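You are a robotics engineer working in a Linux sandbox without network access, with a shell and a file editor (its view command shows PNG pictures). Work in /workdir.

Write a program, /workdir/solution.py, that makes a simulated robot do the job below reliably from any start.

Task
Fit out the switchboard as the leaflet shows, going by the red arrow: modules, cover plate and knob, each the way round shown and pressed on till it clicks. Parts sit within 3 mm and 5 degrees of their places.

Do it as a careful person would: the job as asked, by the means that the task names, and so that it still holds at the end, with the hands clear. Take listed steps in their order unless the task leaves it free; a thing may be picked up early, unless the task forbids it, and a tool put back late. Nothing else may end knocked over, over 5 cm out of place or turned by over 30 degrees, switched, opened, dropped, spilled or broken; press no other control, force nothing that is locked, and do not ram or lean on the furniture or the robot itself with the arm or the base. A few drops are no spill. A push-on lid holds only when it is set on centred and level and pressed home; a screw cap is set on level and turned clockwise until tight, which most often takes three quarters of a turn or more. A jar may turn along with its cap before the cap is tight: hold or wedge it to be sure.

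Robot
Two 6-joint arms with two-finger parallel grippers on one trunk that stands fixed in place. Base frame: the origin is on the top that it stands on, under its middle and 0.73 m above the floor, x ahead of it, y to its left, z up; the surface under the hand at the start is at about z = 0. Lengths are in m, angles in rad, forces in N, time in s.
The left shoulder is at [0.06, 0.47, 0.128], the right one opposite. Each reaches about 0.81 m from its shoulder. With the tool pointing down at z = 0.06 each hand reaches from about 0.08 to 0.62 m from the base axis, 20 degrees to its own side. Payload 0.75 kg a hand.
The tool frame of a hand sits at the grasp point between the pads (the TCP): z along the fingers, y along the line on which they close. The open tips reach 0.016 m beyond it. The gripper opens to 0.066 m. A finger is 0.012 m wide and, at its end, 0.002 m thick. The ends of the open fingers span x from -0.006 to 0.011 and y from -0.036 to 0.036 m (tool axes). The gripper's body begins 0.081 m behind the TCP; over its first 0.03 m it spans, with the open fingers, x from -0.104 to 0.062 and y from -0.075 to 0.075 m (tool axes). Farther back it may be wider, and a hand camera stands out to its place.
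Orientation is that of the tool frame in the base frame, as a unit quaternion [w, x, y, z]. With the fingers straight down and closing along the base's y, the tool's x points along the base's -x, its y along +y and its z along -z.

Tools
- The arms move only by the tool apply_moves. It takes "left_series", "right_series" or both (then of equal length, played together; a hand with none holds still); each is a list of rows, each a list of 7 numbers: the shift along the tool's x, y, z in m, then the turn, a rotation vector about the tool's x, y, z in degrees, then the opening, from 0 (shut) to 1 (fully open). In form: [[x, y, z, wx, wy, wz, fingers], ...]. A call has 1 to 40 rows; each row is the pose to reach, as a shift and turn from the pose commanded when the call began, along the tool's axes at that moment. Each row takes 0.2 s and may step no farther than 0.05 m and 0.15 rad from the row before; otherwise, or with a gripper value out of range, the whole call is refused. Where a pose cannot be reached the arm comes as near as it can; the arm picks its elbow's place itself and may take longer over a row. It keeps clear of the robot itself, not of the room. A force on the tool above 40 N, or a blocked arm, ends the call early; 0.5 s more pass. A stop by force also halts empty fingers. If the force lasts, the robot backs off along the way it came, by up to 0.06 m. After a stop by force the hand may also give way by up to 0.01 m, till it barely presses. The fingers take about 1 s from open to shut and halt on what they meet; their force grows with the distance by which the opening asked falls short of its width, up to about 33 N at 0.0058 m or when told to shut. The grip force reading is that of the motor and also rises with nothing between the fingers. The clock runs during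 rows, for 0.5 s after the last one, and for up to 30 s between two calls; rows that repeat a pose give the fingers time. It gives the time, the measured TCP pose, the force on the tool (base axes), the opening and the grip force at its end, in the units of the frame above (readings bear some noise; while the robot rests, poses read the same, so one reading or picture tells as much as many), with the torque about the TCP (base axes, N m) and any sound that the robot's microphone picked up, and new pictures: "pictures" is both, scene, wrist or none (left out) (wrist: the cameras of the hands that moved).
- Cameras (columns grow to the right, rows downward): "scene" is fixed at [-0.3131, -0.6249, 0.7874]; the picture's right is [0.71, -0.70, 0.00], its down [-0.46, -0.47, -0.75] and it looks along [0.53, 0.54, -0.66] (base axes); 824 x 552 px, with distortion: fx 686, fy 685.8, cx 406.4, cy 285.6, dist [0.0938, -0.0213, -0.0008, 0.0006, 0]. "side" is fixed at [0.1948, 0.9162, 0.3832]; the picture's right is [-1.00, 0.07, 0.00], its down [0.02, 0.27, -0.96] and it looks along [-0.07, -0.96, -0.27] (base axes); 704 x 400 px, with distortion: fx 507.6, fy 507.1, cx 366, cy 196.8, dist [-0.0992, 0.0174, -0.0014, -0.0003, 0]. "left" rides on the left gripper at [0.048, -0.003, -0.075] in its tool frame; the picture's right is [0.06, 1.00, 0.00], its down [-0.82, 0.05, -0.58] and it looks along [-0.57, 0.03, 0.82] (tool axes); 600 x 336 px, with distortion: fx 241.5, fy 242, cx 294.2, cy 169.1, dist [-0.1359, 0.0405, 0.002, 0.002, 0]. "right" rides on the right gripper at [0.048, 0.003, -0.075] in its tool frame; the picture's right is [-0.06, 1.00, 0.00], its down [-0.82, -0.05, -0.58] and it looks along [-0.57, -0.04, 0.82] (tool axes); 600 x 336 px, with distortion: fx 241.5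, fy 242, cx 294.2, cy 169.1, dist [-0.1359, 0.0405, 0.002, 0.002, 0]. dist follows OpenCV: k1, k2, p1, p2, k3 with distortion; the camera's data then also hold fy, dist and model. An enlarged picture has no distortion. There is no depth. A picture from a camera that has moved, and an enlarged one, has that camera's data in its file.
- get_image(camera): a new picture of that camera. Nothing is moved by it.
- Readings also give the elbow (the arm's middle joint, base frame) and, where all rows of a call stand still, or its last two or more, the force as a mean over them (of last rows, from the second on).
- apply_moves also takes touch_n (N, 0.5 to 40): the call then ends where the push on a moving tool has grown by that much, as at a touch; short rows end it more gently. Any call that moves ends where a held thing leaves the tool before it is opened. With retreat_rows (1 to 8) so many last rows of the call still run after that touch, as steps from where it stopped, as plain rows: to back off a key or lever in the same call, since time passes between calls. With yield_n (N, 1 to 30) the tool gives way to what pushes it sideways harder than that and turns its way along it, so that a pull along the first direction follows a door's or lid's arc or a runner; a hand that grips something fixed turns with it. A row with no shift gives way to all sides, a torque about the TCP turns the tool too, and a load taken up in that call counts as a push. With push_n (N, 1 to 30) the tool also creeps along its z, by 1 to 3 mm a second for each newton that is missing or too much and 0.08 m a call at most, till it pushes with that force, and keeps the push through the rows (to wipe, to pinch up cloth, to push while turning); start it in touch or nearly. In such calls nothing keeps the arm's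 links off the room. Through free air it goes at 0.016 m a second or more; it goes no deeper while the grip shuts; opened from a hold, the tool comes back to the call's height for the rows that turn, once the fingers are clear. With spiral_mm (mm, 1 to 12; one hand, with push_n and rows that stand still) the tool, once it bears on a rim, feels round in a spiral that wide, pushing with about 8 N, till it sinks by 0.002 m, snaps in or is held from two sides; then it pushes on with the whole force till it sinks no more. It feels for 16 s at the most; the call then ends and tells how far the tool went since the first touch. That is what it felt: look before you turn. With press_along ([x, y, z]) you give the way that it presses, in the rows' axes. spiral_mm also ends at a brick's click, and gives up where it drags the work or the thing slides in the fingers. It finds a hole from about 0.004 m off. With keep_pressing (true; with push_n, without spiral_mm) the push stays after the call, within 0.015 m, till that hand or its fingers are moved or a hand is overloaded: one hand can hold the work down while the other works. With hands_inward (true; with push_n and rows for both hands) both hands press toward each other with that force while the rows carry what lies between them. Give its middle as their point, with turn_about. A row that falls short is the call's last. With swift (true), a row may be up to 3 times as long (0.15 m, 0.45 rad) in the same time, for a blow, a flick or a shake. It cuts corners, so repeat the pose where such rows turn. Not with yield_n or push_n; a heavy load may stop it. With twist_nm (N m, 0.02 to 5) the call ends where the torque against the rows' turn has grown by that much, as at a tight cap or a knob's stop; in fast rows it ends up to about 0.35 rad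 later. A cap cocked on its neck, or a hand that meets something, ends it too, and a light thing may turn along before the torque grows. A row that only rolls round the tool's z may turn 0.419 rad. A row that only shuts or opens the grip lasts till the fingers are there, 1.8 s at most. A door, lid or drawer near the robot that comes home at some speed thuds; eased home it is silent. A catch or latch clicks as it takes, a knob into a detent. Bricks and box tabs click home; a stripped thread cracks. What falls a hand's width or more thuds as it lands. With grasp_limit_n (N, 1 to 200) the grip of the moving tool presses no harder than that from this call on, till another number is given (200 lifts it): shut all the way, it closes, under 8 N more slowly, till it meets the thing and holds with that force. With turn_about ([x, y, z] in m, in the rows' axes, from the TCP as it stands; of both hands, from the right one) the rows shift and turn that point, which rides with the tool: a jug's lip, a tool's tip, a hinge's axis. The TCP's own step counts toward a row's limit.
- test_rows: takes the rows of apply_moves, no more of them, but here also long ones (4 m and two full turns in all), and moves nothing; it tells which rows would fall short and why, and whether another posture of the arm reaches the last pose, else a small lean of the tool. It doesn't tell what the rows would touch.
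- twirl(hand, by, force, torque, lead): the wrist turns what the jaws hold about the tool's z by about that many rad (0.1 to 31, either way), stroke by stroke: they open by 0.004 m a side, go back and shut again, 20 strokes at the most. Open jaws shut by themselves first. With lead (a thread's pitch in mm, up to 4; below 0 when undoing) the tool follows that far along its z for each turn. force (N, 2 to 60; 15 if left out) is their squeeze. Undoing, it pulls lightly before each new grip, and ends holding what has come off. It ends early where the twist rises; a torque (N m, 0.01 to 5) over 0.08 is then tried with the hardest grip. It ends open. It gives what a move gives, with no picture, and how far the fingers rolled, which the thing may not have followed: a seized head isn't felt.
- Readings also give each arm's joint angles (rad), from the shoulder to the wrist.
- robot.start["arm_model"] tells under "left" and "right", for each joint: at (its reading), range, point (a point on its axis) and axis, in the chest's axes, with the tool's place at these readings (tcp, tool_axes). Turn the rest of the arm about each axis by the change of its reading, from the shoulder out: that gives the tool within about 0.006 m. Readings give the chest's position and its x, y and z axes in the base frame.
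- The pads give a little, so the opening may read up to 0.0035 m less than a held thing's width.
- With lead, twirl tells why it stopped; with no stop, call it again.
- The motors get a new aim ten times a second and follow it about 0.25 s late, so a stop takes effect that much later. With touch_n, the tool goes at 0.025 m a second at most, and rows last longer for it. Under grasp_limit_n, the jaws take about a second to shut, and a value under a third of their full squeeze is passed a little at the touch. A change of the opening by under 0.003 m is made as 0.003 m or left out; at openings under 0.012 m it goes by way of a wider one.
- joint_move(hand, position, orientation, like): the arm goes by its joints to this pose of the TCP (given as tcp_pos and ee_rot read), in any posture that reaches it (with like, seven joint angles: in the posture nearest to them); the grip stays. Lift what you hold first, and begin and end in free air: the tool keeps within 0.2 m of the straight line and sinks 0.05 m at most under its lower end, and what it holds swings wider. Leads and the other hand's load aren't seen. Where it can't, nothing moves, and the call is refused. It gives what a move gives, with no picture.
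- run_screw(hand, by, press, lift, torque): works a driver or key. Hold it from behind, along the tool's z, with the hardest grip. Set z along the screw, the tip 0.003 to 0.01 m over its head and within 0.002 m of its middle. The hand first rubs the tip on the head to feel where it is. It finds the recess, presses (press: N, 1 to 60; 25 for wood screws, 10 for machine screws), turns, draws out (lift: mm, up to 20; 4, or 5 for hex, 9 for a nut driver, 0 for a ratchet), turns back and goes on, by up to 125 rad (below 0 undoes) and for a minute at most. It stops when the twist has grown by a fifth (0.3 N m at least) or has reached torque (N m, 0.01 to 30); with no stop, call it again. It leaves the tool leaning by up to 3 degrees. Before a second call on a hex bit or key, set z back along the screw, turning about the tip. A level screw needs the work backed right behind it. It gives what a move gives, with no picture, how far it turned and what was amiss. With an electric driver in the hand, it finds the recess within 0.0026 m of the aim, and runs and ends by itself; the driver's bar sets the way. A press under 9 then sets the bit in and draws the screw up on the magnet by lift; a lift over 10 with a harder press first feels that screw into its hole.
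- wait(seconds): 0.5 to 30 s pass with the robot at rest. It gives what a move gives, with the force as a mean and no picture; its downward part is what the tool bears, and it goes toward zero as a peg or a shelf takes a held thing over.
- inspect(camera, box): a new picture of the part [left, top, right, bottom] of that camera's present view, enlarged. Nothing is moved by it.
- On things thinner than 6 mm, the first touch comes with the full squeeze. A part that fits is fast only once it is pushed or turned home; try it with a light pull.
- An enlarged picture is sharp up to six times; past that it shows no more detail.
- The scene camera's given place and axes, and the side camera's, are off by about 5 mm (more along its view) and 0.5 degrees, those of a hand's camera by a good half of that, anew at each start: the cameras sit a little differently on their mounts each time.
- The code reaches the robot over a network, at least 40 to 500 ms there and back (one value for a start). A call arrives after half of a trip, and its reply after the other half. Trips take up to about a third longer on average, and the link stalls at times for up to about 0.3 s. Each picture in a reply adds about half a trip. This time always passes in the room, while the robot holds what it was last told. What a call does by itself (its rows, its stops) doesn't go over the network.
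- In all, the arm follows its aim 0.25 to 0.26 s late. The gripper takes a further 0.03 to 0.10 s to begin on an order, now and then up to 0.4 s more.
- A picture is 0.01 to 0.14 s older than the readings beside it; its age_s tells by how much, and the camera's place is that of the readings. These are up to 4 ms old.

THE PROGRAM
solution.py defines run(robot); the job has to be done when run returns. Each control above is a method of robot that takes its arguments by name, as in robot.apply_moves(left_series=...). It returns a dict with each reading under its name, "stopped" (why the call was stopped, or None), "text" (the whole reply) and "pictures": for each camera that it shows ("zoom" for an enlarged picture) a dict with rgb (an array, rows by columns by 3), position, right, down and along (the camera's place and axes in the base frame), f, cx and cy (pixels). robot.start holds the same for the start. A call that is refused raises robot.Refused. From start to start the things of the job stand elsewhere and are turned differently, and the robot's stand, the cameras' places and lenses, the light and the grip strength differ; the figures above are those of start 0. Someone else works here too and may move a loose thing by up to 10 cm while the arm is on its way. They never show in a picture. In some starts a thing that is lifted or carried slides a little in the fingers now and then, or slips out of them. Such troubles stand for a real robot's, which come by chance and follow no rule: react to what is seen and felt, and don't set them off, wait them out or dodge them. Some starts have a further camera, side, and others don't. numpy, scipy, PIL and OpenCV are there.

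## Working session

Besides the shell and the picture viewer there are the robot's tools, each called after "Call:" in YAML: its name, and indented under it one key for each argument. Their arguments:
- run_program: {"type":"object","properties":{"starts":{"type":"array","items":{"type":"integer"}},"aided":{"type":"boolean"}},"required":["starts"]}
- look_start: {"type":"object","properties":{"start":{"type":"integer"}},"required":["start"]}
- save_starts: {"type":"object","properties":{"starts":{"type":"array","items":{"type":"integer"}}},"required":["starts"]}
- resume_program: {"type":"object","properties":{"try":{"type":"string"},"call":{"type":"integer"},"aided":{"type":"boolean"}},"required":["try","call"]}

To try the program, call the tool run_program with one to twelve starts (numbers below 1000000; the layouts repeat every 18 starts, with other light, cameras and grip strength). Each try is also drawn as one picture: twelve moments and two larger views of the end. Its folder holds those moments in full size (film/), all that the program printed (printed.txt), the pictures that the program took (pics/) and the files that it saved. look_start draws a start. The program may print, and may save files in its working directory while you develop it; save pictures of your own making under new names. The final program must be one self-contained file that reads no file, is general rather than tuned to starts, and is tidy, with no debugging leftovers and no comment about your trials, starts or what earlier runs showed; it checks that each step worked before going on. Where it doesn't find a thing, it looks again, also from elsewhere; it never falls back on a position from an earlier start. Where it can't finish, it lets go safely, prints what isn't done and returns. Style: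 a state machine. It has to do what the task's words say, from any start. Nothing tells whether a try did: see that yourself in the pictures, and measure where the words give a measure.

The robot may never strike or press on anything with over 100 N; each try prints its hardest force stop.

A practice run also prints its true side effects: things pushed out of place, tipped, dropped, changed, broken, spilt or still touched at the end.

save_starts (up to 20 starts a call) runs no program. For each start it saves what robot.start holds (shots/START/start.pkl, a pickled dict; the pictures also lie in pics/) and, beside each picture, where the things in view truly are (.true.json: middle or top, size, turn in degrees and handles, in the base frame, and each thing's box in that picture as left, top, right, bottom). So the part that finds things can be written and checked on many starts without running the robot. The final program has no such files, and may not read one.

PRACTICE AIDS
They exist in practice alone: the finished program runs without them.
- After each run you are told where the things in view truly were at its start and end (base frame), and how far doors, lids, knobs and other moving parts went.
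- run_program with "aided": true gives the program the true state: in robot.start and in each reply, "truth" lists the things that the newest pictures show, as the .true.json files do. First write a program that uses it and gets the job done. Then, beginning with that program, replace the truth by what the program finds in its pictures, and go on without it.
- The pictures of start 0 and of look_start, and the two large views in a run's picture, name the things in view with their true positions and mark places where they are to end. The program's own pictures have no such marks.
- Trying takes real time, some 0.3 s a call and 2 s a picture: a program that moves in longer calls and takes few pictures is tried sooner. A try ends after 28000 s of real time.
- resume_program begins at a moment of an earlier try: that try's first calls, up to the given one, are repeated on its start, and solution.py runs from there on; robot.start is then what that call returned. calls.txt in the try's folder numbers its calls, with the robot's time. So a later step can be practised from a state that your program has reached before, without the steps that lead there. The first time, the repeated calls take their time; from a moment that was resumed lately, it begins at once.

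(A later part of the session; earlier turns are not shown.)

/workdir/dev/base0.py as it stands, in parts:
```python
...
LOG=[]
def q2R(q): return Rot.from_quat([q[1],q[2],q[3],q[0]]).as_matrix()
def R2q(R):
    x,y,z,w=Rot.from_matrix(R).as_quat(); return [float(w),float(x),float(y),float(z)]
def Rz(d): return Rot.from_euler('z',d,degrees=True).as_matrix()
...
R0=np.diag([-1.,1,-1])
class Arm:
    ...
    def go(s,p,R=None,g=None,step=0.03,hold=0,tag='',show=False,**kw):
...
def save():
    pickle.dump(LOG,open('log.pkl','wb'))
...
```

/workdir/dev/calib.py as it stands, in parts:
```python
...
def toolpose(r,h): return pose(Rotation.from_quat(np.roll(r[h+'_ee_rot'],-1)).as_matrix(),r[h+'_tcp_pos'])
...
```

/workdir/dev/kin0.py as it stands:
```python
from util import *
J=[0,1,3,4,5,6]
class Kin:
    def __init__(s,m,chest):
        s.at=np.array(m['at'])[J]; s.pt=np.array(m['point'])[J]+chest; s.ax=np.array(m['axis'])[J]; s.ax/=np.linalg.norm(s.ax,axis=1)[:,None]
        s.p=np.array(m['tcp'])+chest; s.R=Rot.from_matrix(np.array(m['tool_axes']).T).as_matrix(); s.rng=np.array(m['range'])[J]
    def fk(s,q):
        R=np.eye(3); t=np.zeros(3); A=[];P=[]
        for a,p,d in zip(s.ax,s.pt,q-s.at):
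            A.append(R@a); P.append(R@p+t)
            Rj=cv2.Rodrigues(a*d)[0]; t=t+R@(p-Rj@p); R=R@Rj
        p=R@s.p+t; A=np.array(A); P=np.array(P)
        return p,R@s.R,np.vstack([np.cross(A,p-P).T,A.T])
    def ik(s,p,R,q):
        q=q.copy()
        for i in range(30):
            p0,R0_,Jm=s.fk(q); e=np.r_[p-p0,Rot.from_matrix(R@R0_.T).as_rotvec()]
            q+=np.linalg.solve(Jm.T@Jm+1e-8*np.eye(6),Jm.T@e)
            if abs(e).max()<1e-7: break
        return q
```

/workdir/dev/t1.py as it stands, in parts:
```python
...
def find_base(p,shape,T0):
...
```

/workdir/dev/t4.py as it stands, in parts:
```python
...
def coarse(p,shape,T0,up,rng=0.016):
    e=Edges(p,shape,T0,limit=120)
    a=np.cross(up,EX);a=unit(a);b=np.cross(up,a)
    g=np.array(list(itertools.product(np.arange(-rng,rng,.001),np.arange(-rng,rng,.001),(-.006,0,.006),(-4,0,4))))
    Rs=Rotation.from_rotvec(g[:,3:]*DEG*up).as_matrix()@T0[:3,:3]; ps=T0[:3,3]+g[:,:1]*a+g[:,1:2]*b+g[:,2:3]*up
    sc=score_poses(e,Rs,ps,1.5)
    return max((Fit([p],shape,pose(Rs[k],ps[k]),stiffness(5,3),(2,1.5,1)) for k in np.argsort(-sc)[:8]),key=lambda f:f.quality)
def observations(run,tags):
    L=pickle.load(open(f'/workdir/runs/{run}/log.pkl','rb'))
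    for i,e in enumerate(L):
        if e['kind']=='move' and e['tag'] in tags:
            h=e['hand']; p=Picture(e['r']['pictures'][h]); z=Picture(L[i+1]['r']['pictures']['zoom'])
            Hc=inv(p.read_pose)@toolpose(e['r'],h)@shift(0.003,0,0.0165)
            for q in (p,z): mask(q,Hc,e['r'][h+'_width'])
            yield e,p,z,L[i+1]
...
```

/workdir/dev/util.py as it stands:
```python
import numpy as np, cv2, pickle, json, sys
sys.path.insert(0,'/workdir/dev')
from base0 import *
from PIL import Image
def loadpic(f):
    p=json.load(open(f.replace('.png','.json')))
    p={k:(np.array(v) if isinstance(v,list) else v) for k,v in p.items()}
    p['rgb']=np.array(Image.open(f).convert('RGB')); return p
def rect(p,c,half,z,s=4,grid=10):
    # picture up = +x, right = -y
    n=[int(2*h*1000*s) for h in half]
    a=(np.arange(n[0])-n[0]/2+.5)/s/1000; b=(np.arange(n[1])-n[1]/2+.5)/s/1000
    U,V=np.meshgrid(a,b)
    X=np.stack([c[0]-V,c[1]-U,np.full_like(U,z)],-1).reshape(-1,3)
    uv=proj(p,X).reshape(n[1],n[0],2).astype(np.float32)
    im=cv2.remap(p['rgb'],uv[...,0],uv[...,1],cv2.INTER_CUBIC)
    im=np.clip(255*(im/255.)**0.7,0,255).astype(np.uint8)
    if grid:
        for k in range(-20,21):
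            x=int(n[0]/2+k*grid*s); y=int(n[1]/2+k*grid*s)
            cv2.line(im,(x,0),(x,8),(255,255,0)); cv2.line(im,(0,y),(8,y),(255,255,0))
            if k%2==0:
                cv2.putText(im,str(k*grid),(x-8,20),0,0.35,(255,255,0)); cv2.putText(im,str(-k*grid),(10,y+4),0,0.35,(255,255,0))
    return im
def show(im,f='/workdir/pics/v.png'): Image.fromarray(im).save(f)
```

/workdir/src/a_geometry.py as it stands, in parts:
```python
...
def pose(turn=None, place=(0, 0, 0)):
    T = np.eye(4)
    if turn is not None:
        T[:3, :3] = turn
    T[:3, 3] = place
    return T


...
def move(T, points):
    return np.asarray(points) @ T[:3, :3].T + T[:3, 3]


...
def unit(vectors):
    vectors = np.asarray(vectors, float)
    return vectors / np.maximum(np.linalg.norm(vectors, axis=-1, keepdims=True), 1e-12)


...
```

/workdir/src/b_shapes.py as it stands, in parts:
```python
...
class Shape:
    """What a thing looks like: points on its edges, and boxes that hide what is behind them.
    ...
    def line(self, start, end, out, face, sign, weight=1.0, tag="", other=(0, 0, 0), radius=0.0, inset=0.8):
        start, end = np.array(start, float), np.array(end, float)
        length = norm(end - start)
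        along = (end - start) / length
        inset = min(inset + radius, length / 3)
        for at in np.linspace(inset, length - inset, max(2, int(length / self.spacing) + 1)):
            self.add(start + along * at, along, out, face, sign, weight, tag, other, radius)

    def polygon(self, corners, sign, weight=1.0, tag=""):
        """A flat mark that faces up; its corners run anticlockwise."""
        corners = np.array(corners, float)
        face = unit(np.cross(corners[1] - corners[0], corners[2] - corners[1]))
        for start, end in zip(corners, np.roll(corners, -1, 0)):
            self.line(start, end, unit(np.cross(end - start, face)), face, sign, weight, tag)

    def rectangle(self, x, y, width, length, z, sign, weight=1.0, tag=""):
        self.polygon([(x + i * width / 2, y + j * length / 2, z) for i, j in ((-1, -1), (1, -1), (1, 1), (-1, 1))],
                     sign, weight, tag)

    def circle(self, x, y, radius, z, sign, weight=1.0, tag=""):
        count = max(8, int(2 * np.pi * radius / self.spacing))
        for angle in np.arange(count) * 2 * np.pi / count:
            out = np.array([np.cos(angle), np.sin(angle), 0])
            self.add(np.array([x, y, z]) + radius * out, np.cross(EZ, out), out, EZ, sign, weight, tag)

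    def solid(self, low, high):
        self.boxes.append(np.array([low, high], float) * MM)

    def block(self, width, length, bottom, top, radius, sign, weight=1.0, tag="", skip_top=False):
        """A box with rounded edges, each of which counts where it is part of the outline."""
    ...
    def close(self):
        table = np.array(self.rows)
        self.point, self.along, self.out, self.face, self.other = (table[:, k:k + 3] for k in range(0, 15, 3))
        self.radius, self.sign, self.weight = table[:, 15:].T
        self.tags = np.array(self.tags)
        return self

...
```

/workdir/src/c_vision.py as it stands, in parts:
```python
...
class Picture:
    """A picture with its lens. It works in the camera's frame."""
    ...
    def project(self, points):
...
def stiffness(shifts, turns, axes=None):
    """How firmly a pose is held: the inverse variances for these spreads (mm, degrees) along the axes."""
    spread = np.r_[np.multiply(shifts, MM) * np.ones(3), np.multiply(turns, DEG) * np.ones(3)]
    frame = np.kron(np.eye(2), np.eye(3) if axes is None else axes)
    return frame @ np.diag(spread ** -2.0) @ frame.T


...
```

```bash
cd /workdir; cat > src/d_parts.py <<'EOF'


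# ------------------------------------------------------------------- parts

PITCH, ROW, HEAD, BODY, LENGTH = 22.6, 37.0, 12.0, 18.0, 45.0
ROWS = ((ROW, (("switch", 1), ("switch", 1), ("switch", 1), ("switch", 1), ("regulator", 2))),
        (-ROW, (("indicator", 1), ("socket", 2), ("charger", 2), ("blank", 1))))
DECK_HEIGHT = 55.5
SHAFT = 11.0


def slots():
    """Kind, middle and width in pitches of each slot, in the leaflet's order."""
    for y, row in ROWS:
        x = -3 * PITCH
        for kind, width in row:
            yield kind, x + width * PITCH / 2, y, width
            x += width * PITCH


def base_shape():
    """The origin is the middle of the deck."""
    shape = Shape(4.0)
    shape.rectangle(0, 0, 160.3, 140.3, 0, +1, 1.0, "rim")
    shape.block(166.1, 146.1, -33.7, 0, 0.8, -1, 0.7, "box")
    shape.block(249.6, 209.4, -DECK_HEIGHT, -33.7, 2.3, 0, 0.5, "board")
    for _, x, y, width in slots():
        shape.rectangle(x, y, width * PITCH - 3.25, 37.4, 0, +1, 1.0, "slot")
    arrow = ((-4.8, -25), (4.8, -25), (4.8, 0), (13.3, 0), (0, 25.2), (-13.3, 0), (-4.8, 0))
    shape.polygon([(x - 108, y, -33.6) for x, y in arrow], 0, 1.0, "arrow")
    for x in (-60, 60):
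        shape.circle(x, 0, 3.4, 0.5, -1, 0.3, "screw")
    return shape.close()


def module_shape(kind):
    """The origin is the middle of the head's top face."""
    shape = Shape(2.0)
    width = PITCH * (2 if kind in ("regulator", "socket", "charger") else 1)
    shape.block(width - 0.62, LENGTH, -HEAD, 0, 1.0, 0 if kind in ("charger", "blank") else -1, 1.0, "head")
    shape.block(width - 4.65, 35.85, -HEAD - BODY, -HEAD, 0.3, +1, 0.7, "body", skip_top=True)
    if kind == "switch":
        def on_rocker(x, y, lift=0.0):
            return x, y, 2.35 - 0.069 * y + lift
        corners = ((-1, -1), (1, -1), (1, 1), (-1, 1))
        shape.solid((-9.3, -19.7, 0), (9.3, 0, 2.3))
        shape.solid((-9.3, 0, 0), (9.3, 19.7, 1.0))
        shape.polygon([on_rocker(9.35 * i, 19.8 * j) for i, j in corners], -1, 0.2, "rocker")
        shape.polygon([on_rocker(5.92 * i, 14.08 + 2.95 * j, 0.2) for i, j in corners], +1, 1.5, "mark")
    elif kind == "indicator":
        shape.block(14.8, 27.8, 0, 3.1, 1.4, 0, 1.0, "mark")
    elif kind == "socket":
        for x, y, radius in ((0, 12.55, 4.62), (-8.9, -9, 3.78), (8.9, -9, 3.78)):
            shape.circle(x, y, radius, 0.35, +1, 1.5, "mark")
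    elif kind == "charger":
        for y in (-9, 9):
            shape.rectangle(0, y, 17.2, 8.2, 0.6, -1, 1.5, "mark")
    elif kind == "regulator":
        for i, j in itertools.product((-1, 1), repeat=2):
            shape.circle(16.05 * i, 9.4 * j, 1.38, 0.1, +1, 0.7, "dot")
        shape.polygon([(0, 15, 0.1), (3.4, 21.35, 0.1), (-3.4, 21.35, 0.1)], +1, 2.0, "mark")
        shape.solid((-3, -3, 0), (3, 3, SHAFT))
    return shape.close()


def plate_shape():
    """The origin is the middle of the top face."""
    shape = Shape(4.0)
    shape.block(184, 164, -10, 0, 0.6, 0, 1.0, "outer")
    shape.boxes.clear()
    half_x, half_y = 68.5, 23.6
    for y, (z, face) in itertools.product((ROW, -ROW), ((0, EZ), (-10, -EZ))):
        corners = [np.array([i * half_x, y + j * half_y, z]) for i, j in ((-1, -1), (1, -1), (1, 1), (-1, 1))]
        for start, end in zip(corners, np.roll(corners, -1, 0)):
            out = unit(np.cross(EZ, end - start))
            shape.line(start, end, out, face, 0, 1.0, "window", out, 0.6)
    for low, high in ((-82, -ROW - half_y), (half_y - ROW, ROW - half_y), (ROW + half_y, 82)):
        shape.solid((-91.7, low + 0.3, -9.7), (91.7, high - 0.3, -0.3))
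    for low, high in ((-92, -half_x), (half_x, 92)):
        shape.solid((low + 0.3, -81.7, -9.7), (high - 0.3, 81.7, -0.3))
    return shape.close()


def knob_shape():
    """The origin is the middle of the top face."""
    shape = Shape(1.5)
    for angle in np.arange(56) * 2 * np.pi / 56:
        out = np.array([np.cos(angle), np.sin(angle), 0])
        for z, face in ((0, EZ), (-16, -EZ)):
            shape.add(13.4 * out + z * EZ, np.cross(EZ, out), out, face, +1, 1.0, "rim", out, 0.8)
    shape.rectangle(0, 7.3, 2.85, 11, 0.2, -1, 2.0, "mark")
    for x, y in ((12.3, 5), (9.4, 9.4), (5, 12.3)):
        shape.solid((-x, -y, -15.7), (x, y, -0.3))
    return shape.close()


def finger_shape(width):
    """The origin is midway between the fingers' ends, the axes are the tool's."""
    shape = Shape(1.5)
    half = width / 2 / MM
    for k in (-1, 1):
        near, far = (4.93, k * (half - 0.07), 0), (-4.93, k * (half - 0.07), 0)
        shape.line(near, far, EZ, (1, 0, -1), +1)
        shape.line(far, (-17.64, k * (half + 3.48), -35), (-1, -k, 0), (1, 0, -1), +1)
        shape.line((4.93, k * (half + 1.89), 0), (9.34, k * (half + 11.51), -22), (1, k, 1), (1, 0, -1), +1)
    return shape.close()


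def hide_fingers(picture, hand, width):
    """Marks the fingers as blind in a picture; hand is their pose in its camera's frame."""
    half = width / 2 / MM
    outlines = ([(-5, 0, 0), (5, 0, 0), (5, 2, 0), (15, 24, -50), (-30, 60, -70), (-30, 7, -70)],
                [(26, 5, -60), (26, 60, -60), (-30, 120, -70), (-30, 7, -70)])
    for k, outline in itertools.product((-1, 1), outlines):
        corners = (np.array(outline, float) + half * EY) * [MM, k * MM, MM]
        points = np.concatenate([np.linspace(a, b, 8) for a, b in zip(corners, np.roll(corners, -1, 0))])
        cv2.fillPoly(picture.blind, [np.round(picture.project(move(hand, points))).astype(np.int32)], 1.0)
    size = 2 * int(2 + picture.focal[0] * 0.006) + 1
    picture.blind = cv2.dilate(picture.blind, np.ones((size, size), np.uint8))


MODULES = ("switch", "regulator", "indicator", "socket", "charger", "blank")
SHAPES = {kind: module_shape(kind) for kind in MODULES}
SHAPES.update(base=base_shape(), plate=plate_shape(), knob=knob_shape())
EOF
sed -i 's/\[a-c\]_/[a-d]_/' dev/t1.py
cat > dev/t7.py <<'EOF'
from t4 import *
from kin0 import Kin,J
from scipy.optimize import least_squares
names={'sw':'switch','ind':'indicator','sock':'socket','reg':'regulator','chg':'charger','blank':'blank','knob':'knob'}
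def data(run):
    L=pickle.load(open(f'/workdir/runs/{run}/log.pkl','rb')); st=L[0]['r']; D={'left':[],'right':[]}
    for e,p,z,ez in observations(run,['base','plate']+(list(names) if '005' in run else [])):
        h=e['hand']; tag=e['tag']
        if tag in('base','plate'):
            TW=pose(rot(-90*DEG*EZ),[0.184,0.005,0.0595] if tag=='base' else [.264,-.245,.026]); sh=SHAPES[tag]
            f=find_base(p,sh,inv(p.read_pose)@TW); f=Fit([z],sh,f.pose,stiffness(20,5),(2,1,.7,.5))
        else:
            X=ez['X']; TW=pose(rot(-90*DEG*EZ),[X[0],X[1],0.02 if tag=='knob' else .034]); sh=SHAPES[names[tag]]
            f=coarse(p,sh,inv(p.read_pose)@TW,p.read_pose[2,:3]); f=Fit([z],sh,f.pose,stiffness(20,5),(2,1,.7,.5))
        K=Kin(st['arm_model'][h],np.array(st['chest position']))
        M=inv(toolpose(st,h))@Picture(st['pictures'][h]).read_pose
        T=z.read_pose@inv(M); q=K.ik(T[:3,3],T[:3,:3],np.array(e['r'][h+'_joint angles'])[J])
        D[h].append((tag,q,f,TW,K,M,e['p']))
    return D
for run in ('004_start4','005_start3'):
  D=data(run)
  for h in D:
    def res(x,raw=False):
        out=[]
        for tag,q,f,TW,K,M,_ in D[h]:
            p,R,_=K.fk(q+x[:6]); T=inv(pose(R,p)@M@pose(rot(x[9:12]),x[6:9]))@TW
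            d=gap(f.pose,T)
            C=np.linalg.inv(f.firmness)+np.diag([.5e-3]*3+[.2*DEG]*3)**2
            Rw=R@M[:3,:3]
            out.append(np.r_[Rw@d[:3]/MM,Rw@d[3:]/DEG] if raw else np.linalg.cholesky(np.linalg.inv(C)).T@d)
        return out if raw else np.r_[np.concatenate(out),x[:6]/(3*DEG),x[6:9]/.0025,x[9:12]/(.3*DEG)]
    s=least_squares(res,np.zeros(12)); print(run,h,s.x[:6]/DEG,s.x[6:9]/MM,s.x[9:]/DEG)
    for d,r in zip(D[h],res(s.x,True)): print('   ',d[0],d[6],'q%.2f'%d[2].quality,r)
EOF
cd dev; python3 t7.py
```

```text
004_start4 left [ 0.38  0.81 -0.54 -2.02  1.06  0.08] [-1.14  0.78  1.27] [-0.17  0.15  0.12]
    base [0.18 0.03 0.2 ] q0.97 [-0.33 -0.07  0.46  0.05  0.   -0.14]
    base [0.18 0.1  0.15] q0.91 [ 0.21  0.07 -0.31  0.07 -0.13  0.05]
    base [0.22 0.05 0.12] q0.97 [ 0.11 -0.35  0.   -0.01 -0.11  0.04]
    base [0.15 0.05 0.12] q0.96 [ 0.32  0.48 -0.55  0.06 -0.12  0.04]
    base [0.15 0.   0.12] q0.95 [ 0.28  0.35 -0.28  0.09 -0.06  0.01]
    base [0.22 0.   0.12] q0.97 [-0.   -0.38  0.26 -0.01 -0.04 -0.03]
    base [0.2  0.08 0.17] q0.94 [-0.17 -0.42 -0.06  0.01 -0.15 -0.03]
    base [0.2  0.03 0.17] q0.97 [-0.25  0.07  0.29 -0.04  0.15 -0.07]
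004_start4 right [-1.04  0.28 -0.4   2.51 -0.03  0.64] [ 1.08 -1.46  5.07] [0.07 0.17 0.11]
    base [ 0.26 -0.26  0.22] q0.94 [-0.48 -0.74  1.16  1.01  0.02 -0.03]
    base [ 0.26 -0.24  0.1 ] q0.00 [-0.26 -0.13  1.21  0.47  0.18 -0.03]
    base [ 0.18 -0.03  0.2 ] q0.97 [ 0.05 -0.29  0.03  0.14  0.1   0.03]
    base [ 0.18 -0.1   0.15] q0.85 [ 0.2   0.29 -0.36 -0.03 -0.02 -0.02]
    base [ 0.22 -0.05  0.12] q0.96 [-0.17  0.41  0.12  0.08  0.04 -0.02]
    base [ 0.15 -0.05  0.12] q0.97 [ 0.06 -0.11  0.25  0.09 -0.02 -0.01]
005_start3 left [-0.33  0.36 -0.73 -0.05  1.64 -0.03] [ 0.63 -0.87 -0.47] [-0.12 -0.09 -0.07]
    ind [0.28 0.32 0.1 ] q0.88 [ 0.25 -1.88 -0.05 -0.65 -0.06 -0.02]
    ind [0.31 0.34 0.1 ] q0.83 [-0.12 -1.62  0.03 -1.04 -0.19 -0.02]
    ind [0.34 0.34 0.1 ] q0.83 [ 0.66 -0.9   0.3  -0.97  0.09 -0.09]
    blank [0.25 0.34 0.1 ] q0.80 [ 0.66 -0.1   0.01 -0.08 -0.01 -0.08]
    blank [0.22 0.34 0.1 ] q0.86 [-0.15 -0.39  0.29 -0.25  0.    0.03]
    blank [0.19 0.32 0.1 ] q0.64 [-4.23  2.26 11.55  0.7  -0.48  0.1 ]
    sw [0.19 0.24 0.1 ] q0.93 [ 0.49 -0.45 -0.15 -0.38  0.33 -0.04]
    sw [0.21 0.29 0.1 ] q0.83 [ 0.13 -0.38 -0.06  0.2   0.36 -0.24]
    sw [0.26 0.27 0.1 ] q0.73 [ 0.1  -0.13 -0.42  0.43 -0.2  -0.1 ]
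    sock [0.17 0.29 0.1 ] q0.85 [ 0.57  1.05 -0.71 -0.14  0.13 -0.07]
    sock [0.12 0.31 0.1 ] q0.95 [ 0.57  0.56 -1.22 -0.19  0.16 -0.1 ]
    sock [0.1  0.26 0.1 ] q0.97 [ 1.05  0.44 -0.65 -0.2   0.18 -0.06]
    reg [0.1 0.2 0.1] q0.87 [ 0.56  0.5  -0.67 -0.3   0.17 -0.09]
    reg [0.13 0.23 0.1 ] q0.89 [ 0.28  1.   -0.35 -0.24  0.22 -0.03]
    reg [0.17 0.21 0.1 ] q0.86 [ 0.18  1.39 -0.44 -0.22  0.26 -0.02]
005_start3 right [ 2.   -0.08 -1.25 -2.81 -0.03  2.13] [ 1.58 -1.84  3.91] [0.15 0.04 0.03]
    chg [ 0.08 -0.21  0.1 ] q0.80 [-0.74 -0.74  2.74  0.71 -0.17  0.16]
    chg [ 0.11 -0.23  0.1 ] q0.88 [ 0.15  0.44  0.79 -0.07  0.47  0.17]
    chg [ 0.14 -0.21  0.1 ] q0.88 [0.75 1.12 0.79 0.01 0.3  0.2 ]
    knob [ 0.14 -0.29  0.09] q0.98 [-1.14  1.1   0.17  1.21  1.35  0.37]
    knob [ 0.11 -0.32  0.09] q0.91 [-1.18  0.63  0.28  2.36 -0.08 -0.47]
    knob [ 0.08 -0.29  0.09] q0.95 [-1.1   0.32 -0.06  1.38 -0.91 -0.56]
    plate [ 0.26 -0.3   0.2 ] q0.84 [ 1.02 -2.2  -1.88 -0.12  0.01 -0.04]
    plate [ 0.26 -0.3   0.15] q0.99 [-0.79 -0.55 -1.36 -0.01  0.34  0.21]
    plate [ 0.2  -0.26  0.2 ] q0.91 [ 0.72 -1.1  -0.92  0.06 -0.26 -0.03]
    plate [ 0.26 -0.24  0.06] q0.95 [-0.78 -2.4  -0.94  0.01  0.17  0.22]
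```

```bash
cd /workdir; (cat dev/base0.py; sed 1d dev/kin0.py) > solution.py; cat >> solution.py <<'EOF'
import io,contextlib
def run(robot):
    L=Arm(robot,'left')
    K=Kin(robot.start['arm_model']['left'],np.array(robot.start['chest position']))
    with contextlib.redirect_stdout(io.StringIO()):
        L.go([0.25,0.3,0.2],Rz(-60)@R0,g=0.0)
        L.go([0.22,0.03,0.12],Rz(-90)@R0)
        q0=K.ik(L.p,L.R,np.array(L.r['left_joint angles'])[J])
        for amp in ([1,0,2.5,0,0,0],[0,2.5,0,2,0,0],[0,0,0,0,1.5,1.5]):
            for k in list(range(1,13))+list(range(11,-13,-1))+list(range(-11,1)):
                q=q0+np.array(amp)*k*1e-3
                p,R,_=K.fk(q); L.go(p,R,tag='ramp'); LOG[-1]['qc']=q
                if abs(k)==12:
                    for t in range(3):
                        L.go(p,R,hold=9,tag='ramp'); LOG[-1]['qc']=q
    L.go([0.184,0.005,0.10],Rz(-90)@R0)
    L.go([0.184,0.005,0.06],touch_n=4,step=0.004,show=False); print([l for l in L.r['text'].split('\n') if not l.startswith(('left_','right_','chest'))])
    L.go(L.p,hold=4)
    L.go(L.p+[0,0,0.02],hold=2)
    r=robot.joint_move(hand='left',position=[0.184,0.005,0.10],orientation=R2q(Rz(-90)@R0)); print(r['left_tcp_pos'],r['left_ft_force']); L.p=np.array([0.184,0.005,0.10])
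    L.go(L.p,hold=4)
    L.go([0.184,0.005,0.075],step=0.004)
    for k in range(8): L.go(L.p-[0,0,0.003],hold=3); print(L.r.get('left_mean force'))
    L.go([0.184,0.005,0.085],step=0.01)
    L.go(L.p,hold=15,push_n=15); print([l for l in L.r['text'].split('\n') if not l.startswith(('left_','right_','chest'))])
    L.go(L.p,hold=4)
    L.go(L.p+[0,0,0.04],hold=2)
    save()
EOF
```

```text
(no output)
```

Call:
run_program:
  starts: [3]

```text
start 3: the program ran to its end; ended at 189 s after 183 calls; force stops 1, the hardest at 45 N; side effects: none; picture: runs/006_start3/film.png
truly, at the start (base frame, m): switchboard base middle [0.184, 0.005, 0.032], turned -90.0 degrees; white switch module middle [0.314, 0.185, 0.021], turned -90.0 degrees; white switch module middle [0.314, 0.245, 0.021], turned -90.0 degrees; white switch module middle [0.229, 0.185, 0.021], turned -90.0 degrees; white switch module middle [0.229, 0.245, 0.021], turned -90.0 degrees; red indicator module middle [0.314, 0.305, 0.021], turned -90.0 degrees; grey blank module middle [0.229, 0.305, 0.019], turned -90.0 degrees; white socket module middle [0.139, 0.26, 0.019], turned -90.0 degrees; black charger module middle [0.109, -0.18, 0.019], turned -90.0 degrees; cream regulator module middle [0.139, 0.18, 0.025], turned -90.0 degrees; gold cover plate middle [0.264, -0.245, 0.021], turned -90.0 degrees; black regulator knob middle [0.109, -0.265, 0.012], turned -90.0 degrees
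truly, at the end (base frame, m): switchboard base middle [0.184, 0.004, 0.032], turned -90.0 degrees; white switch module middle [0.314, 0.185, 0.021], turned -90.0 degrees; white switch module middle [0.314, 0.245, 0.021], turned -90.0 degrees; white switch module middle [0.229, 0.184, 0.021], turned -90.0 degrees; white switch module middle [0.229, 0.244, 0.021], turned -90.0 degrees; red indicator module middle [0.314, 0.305, 0.021], turned -90.0 degrees; grey blank module middle [0.229, 0.304, 0.019], turned -90.0 degrees; white socket module middle [0.139, 0.259, 0.019], turned -90.0 degrees; black charger module middle [0.109, -0.181, 0.019], turned -90.0 degrees; cream regulator module middle [0.139, 0.179, 0.025], turned -90.0 degrees; gold cover plate middle [0.264, -0.246, 0.021], turned -90.0 degrees; black regulator knob middle [0.109, -0.266, 0.012], turned -90.0 degrees; green parts tray middle [0.214, -0.001, 0.008], turned -90.0 degrees; switchboard leaflet middle [0.484, 0.019, 0.133], turned -89.0 degrees
ow's line, as far along as the tool got
['time_s: 163.9', "left joints allow a turn about the tool's z of: [2.793, -3.316]", "stopped in row 9 (left hand): the force on the tool changed by as much as was asked; the commanded pose now lies on the row's line, as far along as the tool got"]
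 left cmd [0.184 0.005 0.06 ] err mm [ 2.2  3.3 17.1] deg [ 0.97 -0.49  0.16] F [-0.9, 3.3, -0.9] w 0.0 None
 left cmd [0.184 0.005 0.08 ] err mm [1.9 4.8 7.3] deg [ 2.19 -0.24  0.32] F [-0.8, 1.2, -3.6] w 0.0 None
[0.1834, 0.0084, 0.0876] [0.6, -0.4, 0.7]
 left cmd [0.184 0.005 0.1  ] err mm [ -0.6   3.  -12.3] deg [ 1.7   0.57 -0.16] F [1.0, -2.7, -0.8] w 0.0 None
 left cmd [0.184 0.005 0.075] err mm [0.2 0.5 1.7] deg [ 0.41  0.08 -0.16] F [1.4, -1.0, 13.6] w 0.0 None
 left cmd [0.184 0.005 0.072] err mm [0.2 0.6 4.7] deg [ 0.16  0.   -0.16] F [0.9, 0.2, 15.9] w 0.0 None
[-0.11, 0.22, 16.26]
 left cmd [0.184 0.005 0.069] err mm [0.1 0.6 7.7] deg [-0.16 -0.   -0.16] F [-0.8, 1.4, 18.2] w 0.0 None
[-0.4, 1.74, 18.17]
 left cmd [0.184 0.005 0.066] err mm [ 0.1  0.6 10.6] deg [-0.41 -0.08 -0.16] F [-1.1, 5.3, 22.7] w 0.0 None
[-1.27, 4.53, 22.5]
 left cmd [0.184 0.005 0.063] err mm [ 0.1  0.6 13.6] deg [-0.49 -0.16 -0.16] F [-1.3, 5.2, 24.3] w 0.0 None
[-1.8, 5.83, 25.06]
 left cmd [0.184 0.005 0.06 ] err mm [ 0.1  0.5 16.6] deg [-0.73 -0.24 -0.16] F [-2.0, 8.6, 31.1] w 0.0 None
[-2.43, 8.17, 30.7]
 left cmd [0.184 0.005 0.057] err mm [ 0.2  0.4 19.6] deg [-0.81 -0.16 -0.16] F [-2.7, 11.0, 33.6] w 0.0 None
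[-2.54, 9.63, 33.91]
 left cmd [0.184 0.005 0.054] err mm [ 0.2  0.3 22.6] deg [-0.89 -0.24 -0.16] F [-3.4, 11.3, 37.8] w 0.0 None
[-3.28, 11.39, 38.39]
 left cmd [0.184 0.005 0.051] err mm [ 0.6 -0.2 25.6] deg [-1.22 -0.24 -0.16] F [1.5, -4.0, 3.7] w 0.0002 stopped in row 2 (left hand): the force on the tool passed its limit at 45 N (the readings are from after the stop); the commanded pose is now the measured one
None
 left cmd [0.184 0.005 0.085] err mm [-0.3  4.  13.7] deg [ 0.32  0.16 -0.16] F [-0.1, 0.3, -5.2] w 0.0 None
 left cmd [0.184 0.005 0.085] err mm [ 0.4 -1.2 -8. ] deg [-2.19 -0.57 -0.16] F [-1.7, 5.1, 15.5] w 0.0 None
['time_s: 186.5', "left joints allow a turn about the tool's z of: [2.793, -3.316]", 'stops so far: 1, the hardest at 45 N']
 left cmd [0.184 0.005 0.085] err mm [ 0.4 -1.3 -8. ] deg [-2.19 -0.57 -0.16] F [-1.2, 5.4, 16.3] w 0.0 None
 left cmd [0.184 0.005 0.125] err mm [ -1.1   4.  -34.4] deg [ 0.41  0.08 -0.16] F [0.5, 0.9, -4.4] w 0.0 None
```

```bash
cd /workdir; grep -m1 "stopped in row 9" runs/006_start3/printed.txt | cut -c1-150; python3 -c "import matplotlib; print(matplotlib.__version__)"; cat > dev/t8.py <<'EOF'
from kin0 import *
st=pickle.load(open('/workdir/shots/3/start.pkl','rb'))
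K=Kin(st['arm_model']['left'],np.array(st['chest position']))
L=[e for e in pickle.load(open('/workdir/runs/006_start3/log.pkl','rb')) if e['tag']=='ramp']
qc=np.array([e['qc'] for e in L]); q=np.array([K.ik(np.array(e['r']['left_tcp_pos']),q2R(e['r']['left_ee_rot']),e['qc']) for e in L]); qr=np.array([np.array(e['r']['left_joint angles'])[J] for e in L])
q0=qc[-1]
W=np.full((6*150,1400,3),255,np.uint8)
for j in range(6):
    sc=70/0.042 if j in(1,2,3) else 70/0.02
    for arr,c in ((qc,(0,0,0)),(qr,(0,180,0)),(q,(255,0,0))):
        pts=np.stack([np.arange(len(L))*8.5+5,j*150+75-(arr[:,j]-q0[j])*sc],1).astype(np.int32)
        cv2.polylines(W,[pts],False,c,1,cv2.LINE_AA)
    cv2.putText(W,'j%d lag %.1f..%.1f'%(j,(qc-q)[:,j].min()*1e3,(qc-q)[:,j].max()*1e3),(5,j*150+15),0,.5,(0,0,255))
show(W)
EOF
cd dev; python3 t8.py
```

```text
 left cmd [0.184 0.005 0.06 ] err mm [ 2.   3.  16.9] deg [ 0.89 -0.41 -0.16] F [-2.4, 7.2, -0.3] w 0.0 stopped in row 9 (left hand): the force on theTraceback (most recent call last):
  File "<string>", line 1, in <module>
    import matplotlib; print(matplotlib.__version__)
    ^^^^^^^^^^^^^^^^^
ModuleNotFoundError: No module named 'matplotlib'
```

View /workdir/pics/v.png

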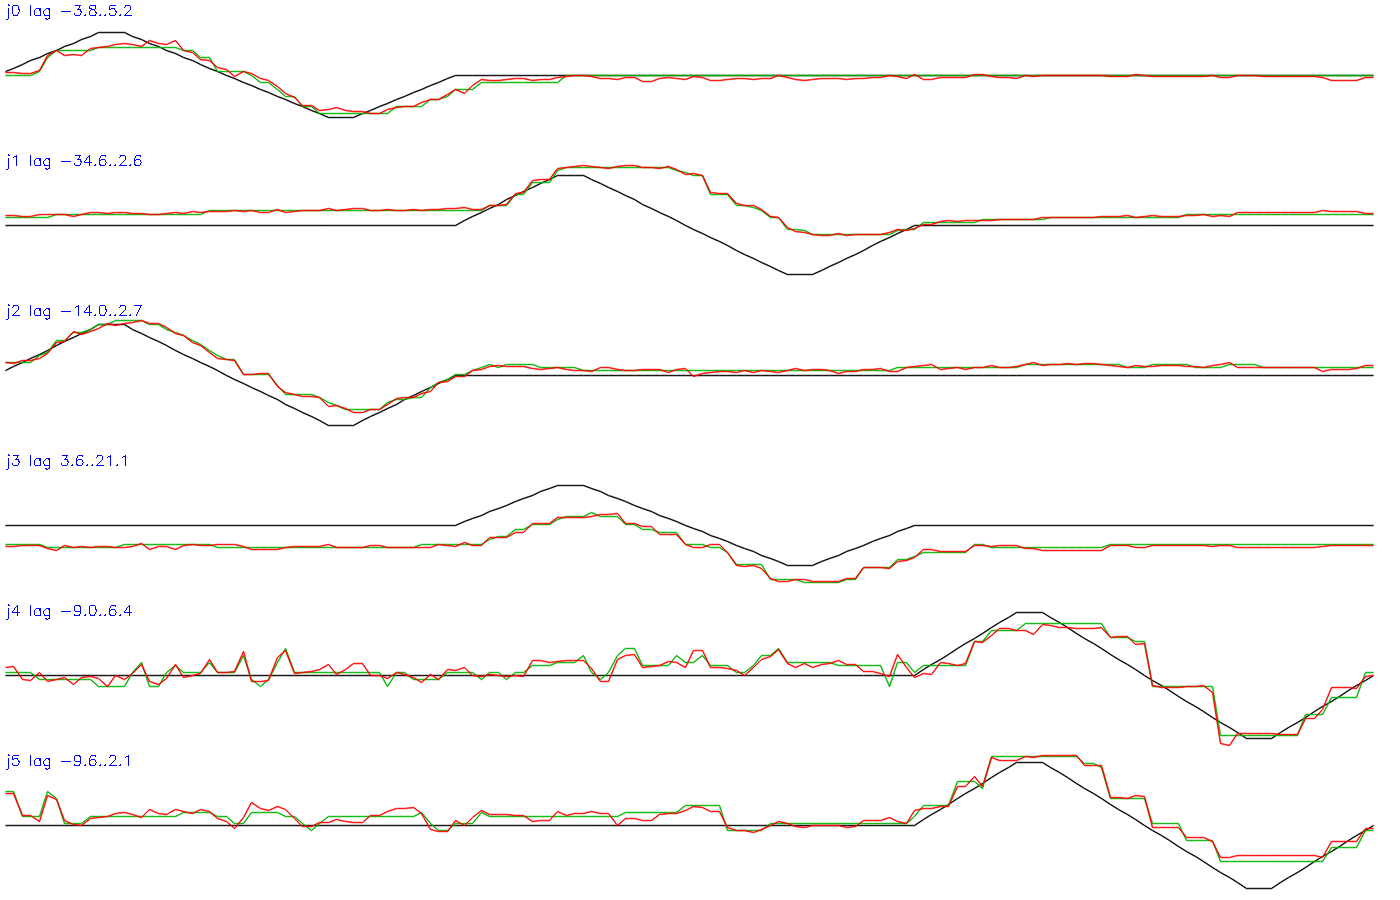

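```bash
cd /workdir; cat > dev/t9.py <<'EOF'
from kin0 import *
np.set_printoptions(suppress=True,linewidth=200,precision=2)
for run,s in (('006_start3',3),('005_start3',3),('004_start4',4),('003_start5',5)):
  st=pickle.load(open(f'/workdir/shots/{s}/start.pkl','rb'))
  for h in ('left','right'):
    K=Kin(st['arm_model'][h],np.array(st['chest position']))
    L=[e for e in pickle.load(open(f'/workdir/runs/{run}/log.pkl','rb')) if e['kind']=='move' and e['hand']==h]
    if '006' in run: L=[e for e in L if e['tag']=='ramp']
    if '003' in run: L=L[:-2]
    if len(L)<8: continue
    A=[];B=[];Q=[];Rr=[]
    for e in L:
        r=e['r']; q=K.ik(np.array(r[h+'_tcp_pos']),q2R(r[h+'_ee_rot']),np.array(r[h+'_joint angles'])[J]); qc=K.ik(e['p'],e['R'],q)
        p,_,Jm=K.fk(q)
        A.append(qc-q); B.append(-Jm.T@np.r_[r[h+'_ft_force'],r[h+'_torque']]); Q.append(q); Rr.append(np.hypot(*(p-K.pt[0])[:2]))
    A,B,Q,Rr=map(np.array,(A,B,Q,Rr))
    print(run,h,'kp',np.array([np.polyfit(A[:,j],B[:,j],1)[0] for j in range(6)]),'corr',np.array([np.corrcoef(A[:,j],B[:,j])[0,1] for j in range(6)]))
    if '006' not in run:
        d=np.diff(Q,axis=0)
        print('    lag+',np.array([np.median(A[1:,j][d[:,j]>.01]) if (d[:,j]>.01).any() else np.nan for j in range(6)])*1e3,'lag-',np.array([np.median(A[1:,j][d[:,j]<-.01]) if (d[:,j]<-.01).any() else np.nan for j in range(6)])*1e3)
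        for sg in (1,-1):
            m=d[:,1]*sg>.01
            print('    shoulder',sg,sorted((round(float(a),2),int(b*1e3)) for a,b in zip(Rr[1:][m],A[1:,1][m])))
EOF
cd dev; python3 t9.py
```

```text
006_start3 left kp [ 15.83  35.3  240.76  12.68  44.33   0.68] corr [0.11 0.5  0.64 0.29 0.17 0.09]
005_start3 left kp [ -5.07  -6.12 180.82   3.43  68.05   1.58] corr [-0.14 -0.1   0.93  0.27  0.33  0.23]
    lag+ [ 1.9   4.3   8.52 10.96  4.91 -2.78] lag- [ -4.13 -11.38  -9.46    nan  -3.82 -12.16]
    shoulder 1 [(0.21, -3), (0.25, 4), (0.27, -3), (0.27, 4), (0.27, 6), (0.28, -3), (0.28, 4), (0.31, 4)]
    shoulder -1 [(0.18, -11), (0.2, -7), (0.21, -11), (0.22, -11), (0.24, -15), (0.24, -9), (0.25, -19), (0.25, -7)]
005_start3 right kp [ 10.43  11.6  159.17  -0.68  44.36   1.24] corr [ 0.35  0.19  0.85 -0.06  0.28  0.28]
    lag+ [-0.84  3.28 -0.78  6.2   5.58 -5.93] lag- [ -1.53  -8.82 -11.7   16.16   0.16  -8.55]
    shoulder 1 [(0.17, 1), (0.26, 2), (0.26, 5), (0.27, -5), (0.27, 7), (0.3, 3)]
    shoulder -1 [(0.16, -5), (0.2, -11), (0.23, 2), (0.24, -14), (0.25, -13), (0.25, -5)]
004_start4 left kp [  3.66 -15.26 179.7    8.8    6.14  -0.2 ] corr [ 0.08 -0.41  0.81  0.17  0.03 -0.04]
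    lag+ [ 2.34 -0.4   5.95 11.77  3.74  1.95] lag- [ -0.85 -18.6   -7.02   8.19  -3.53  -5.03]
    shoulder 1 [(0.26, 0), (0.26, 0), (0.28, 3), (0.39, 2), (0.45, 4), (0.46, -6), (0.46, -1), (0.48, 0), (0.49, -1)]
    shoulder -1 [(0.19, -8), (0.21, -8), (0.25, -9), (0.31, -18), (0.39, -30), (0.42, -25), (0.43, -27)]
004_start4 right kp [ -5.72   8.32  30.26 -25.37   5.34   2.31] corr [-0.09  0.2   0.25 -0.29  0.07  0.5 ]
    lag+ [-1.89  3.01 10.19 19.16 -1.36  1.75] lag- [ -3.88 -10.77  10.19  13.   -18.05  -5.18]
    shoulder 1 [(0.11, 13), (0.26, 4), (0.29, 1), (0.3, 16), (0.45, 0), (0.46, -13)]
    shoulder -1 [(0.11, -4), (0.11, 0), (0.26, -10), (0.39, -21), (0.43, -23)]
003_start5 left kp [  20.98   -7.31  193.37  -19.18 -141.32    4.39] corr [ 0.19 -0.12  0.91 -0.35 -0.51  0.4 ]
    lag+ [-1.28  8.93  4.66   nan  9.81 -4.22] lag- [ -4.44 -12.51 -19.92    nan  -3.44  -7.54]
    shoulder 1 [(0.28, 8), (0.28, 11), (0.48, 8)]
    shoulder -1 [(0.28, -12)]
```

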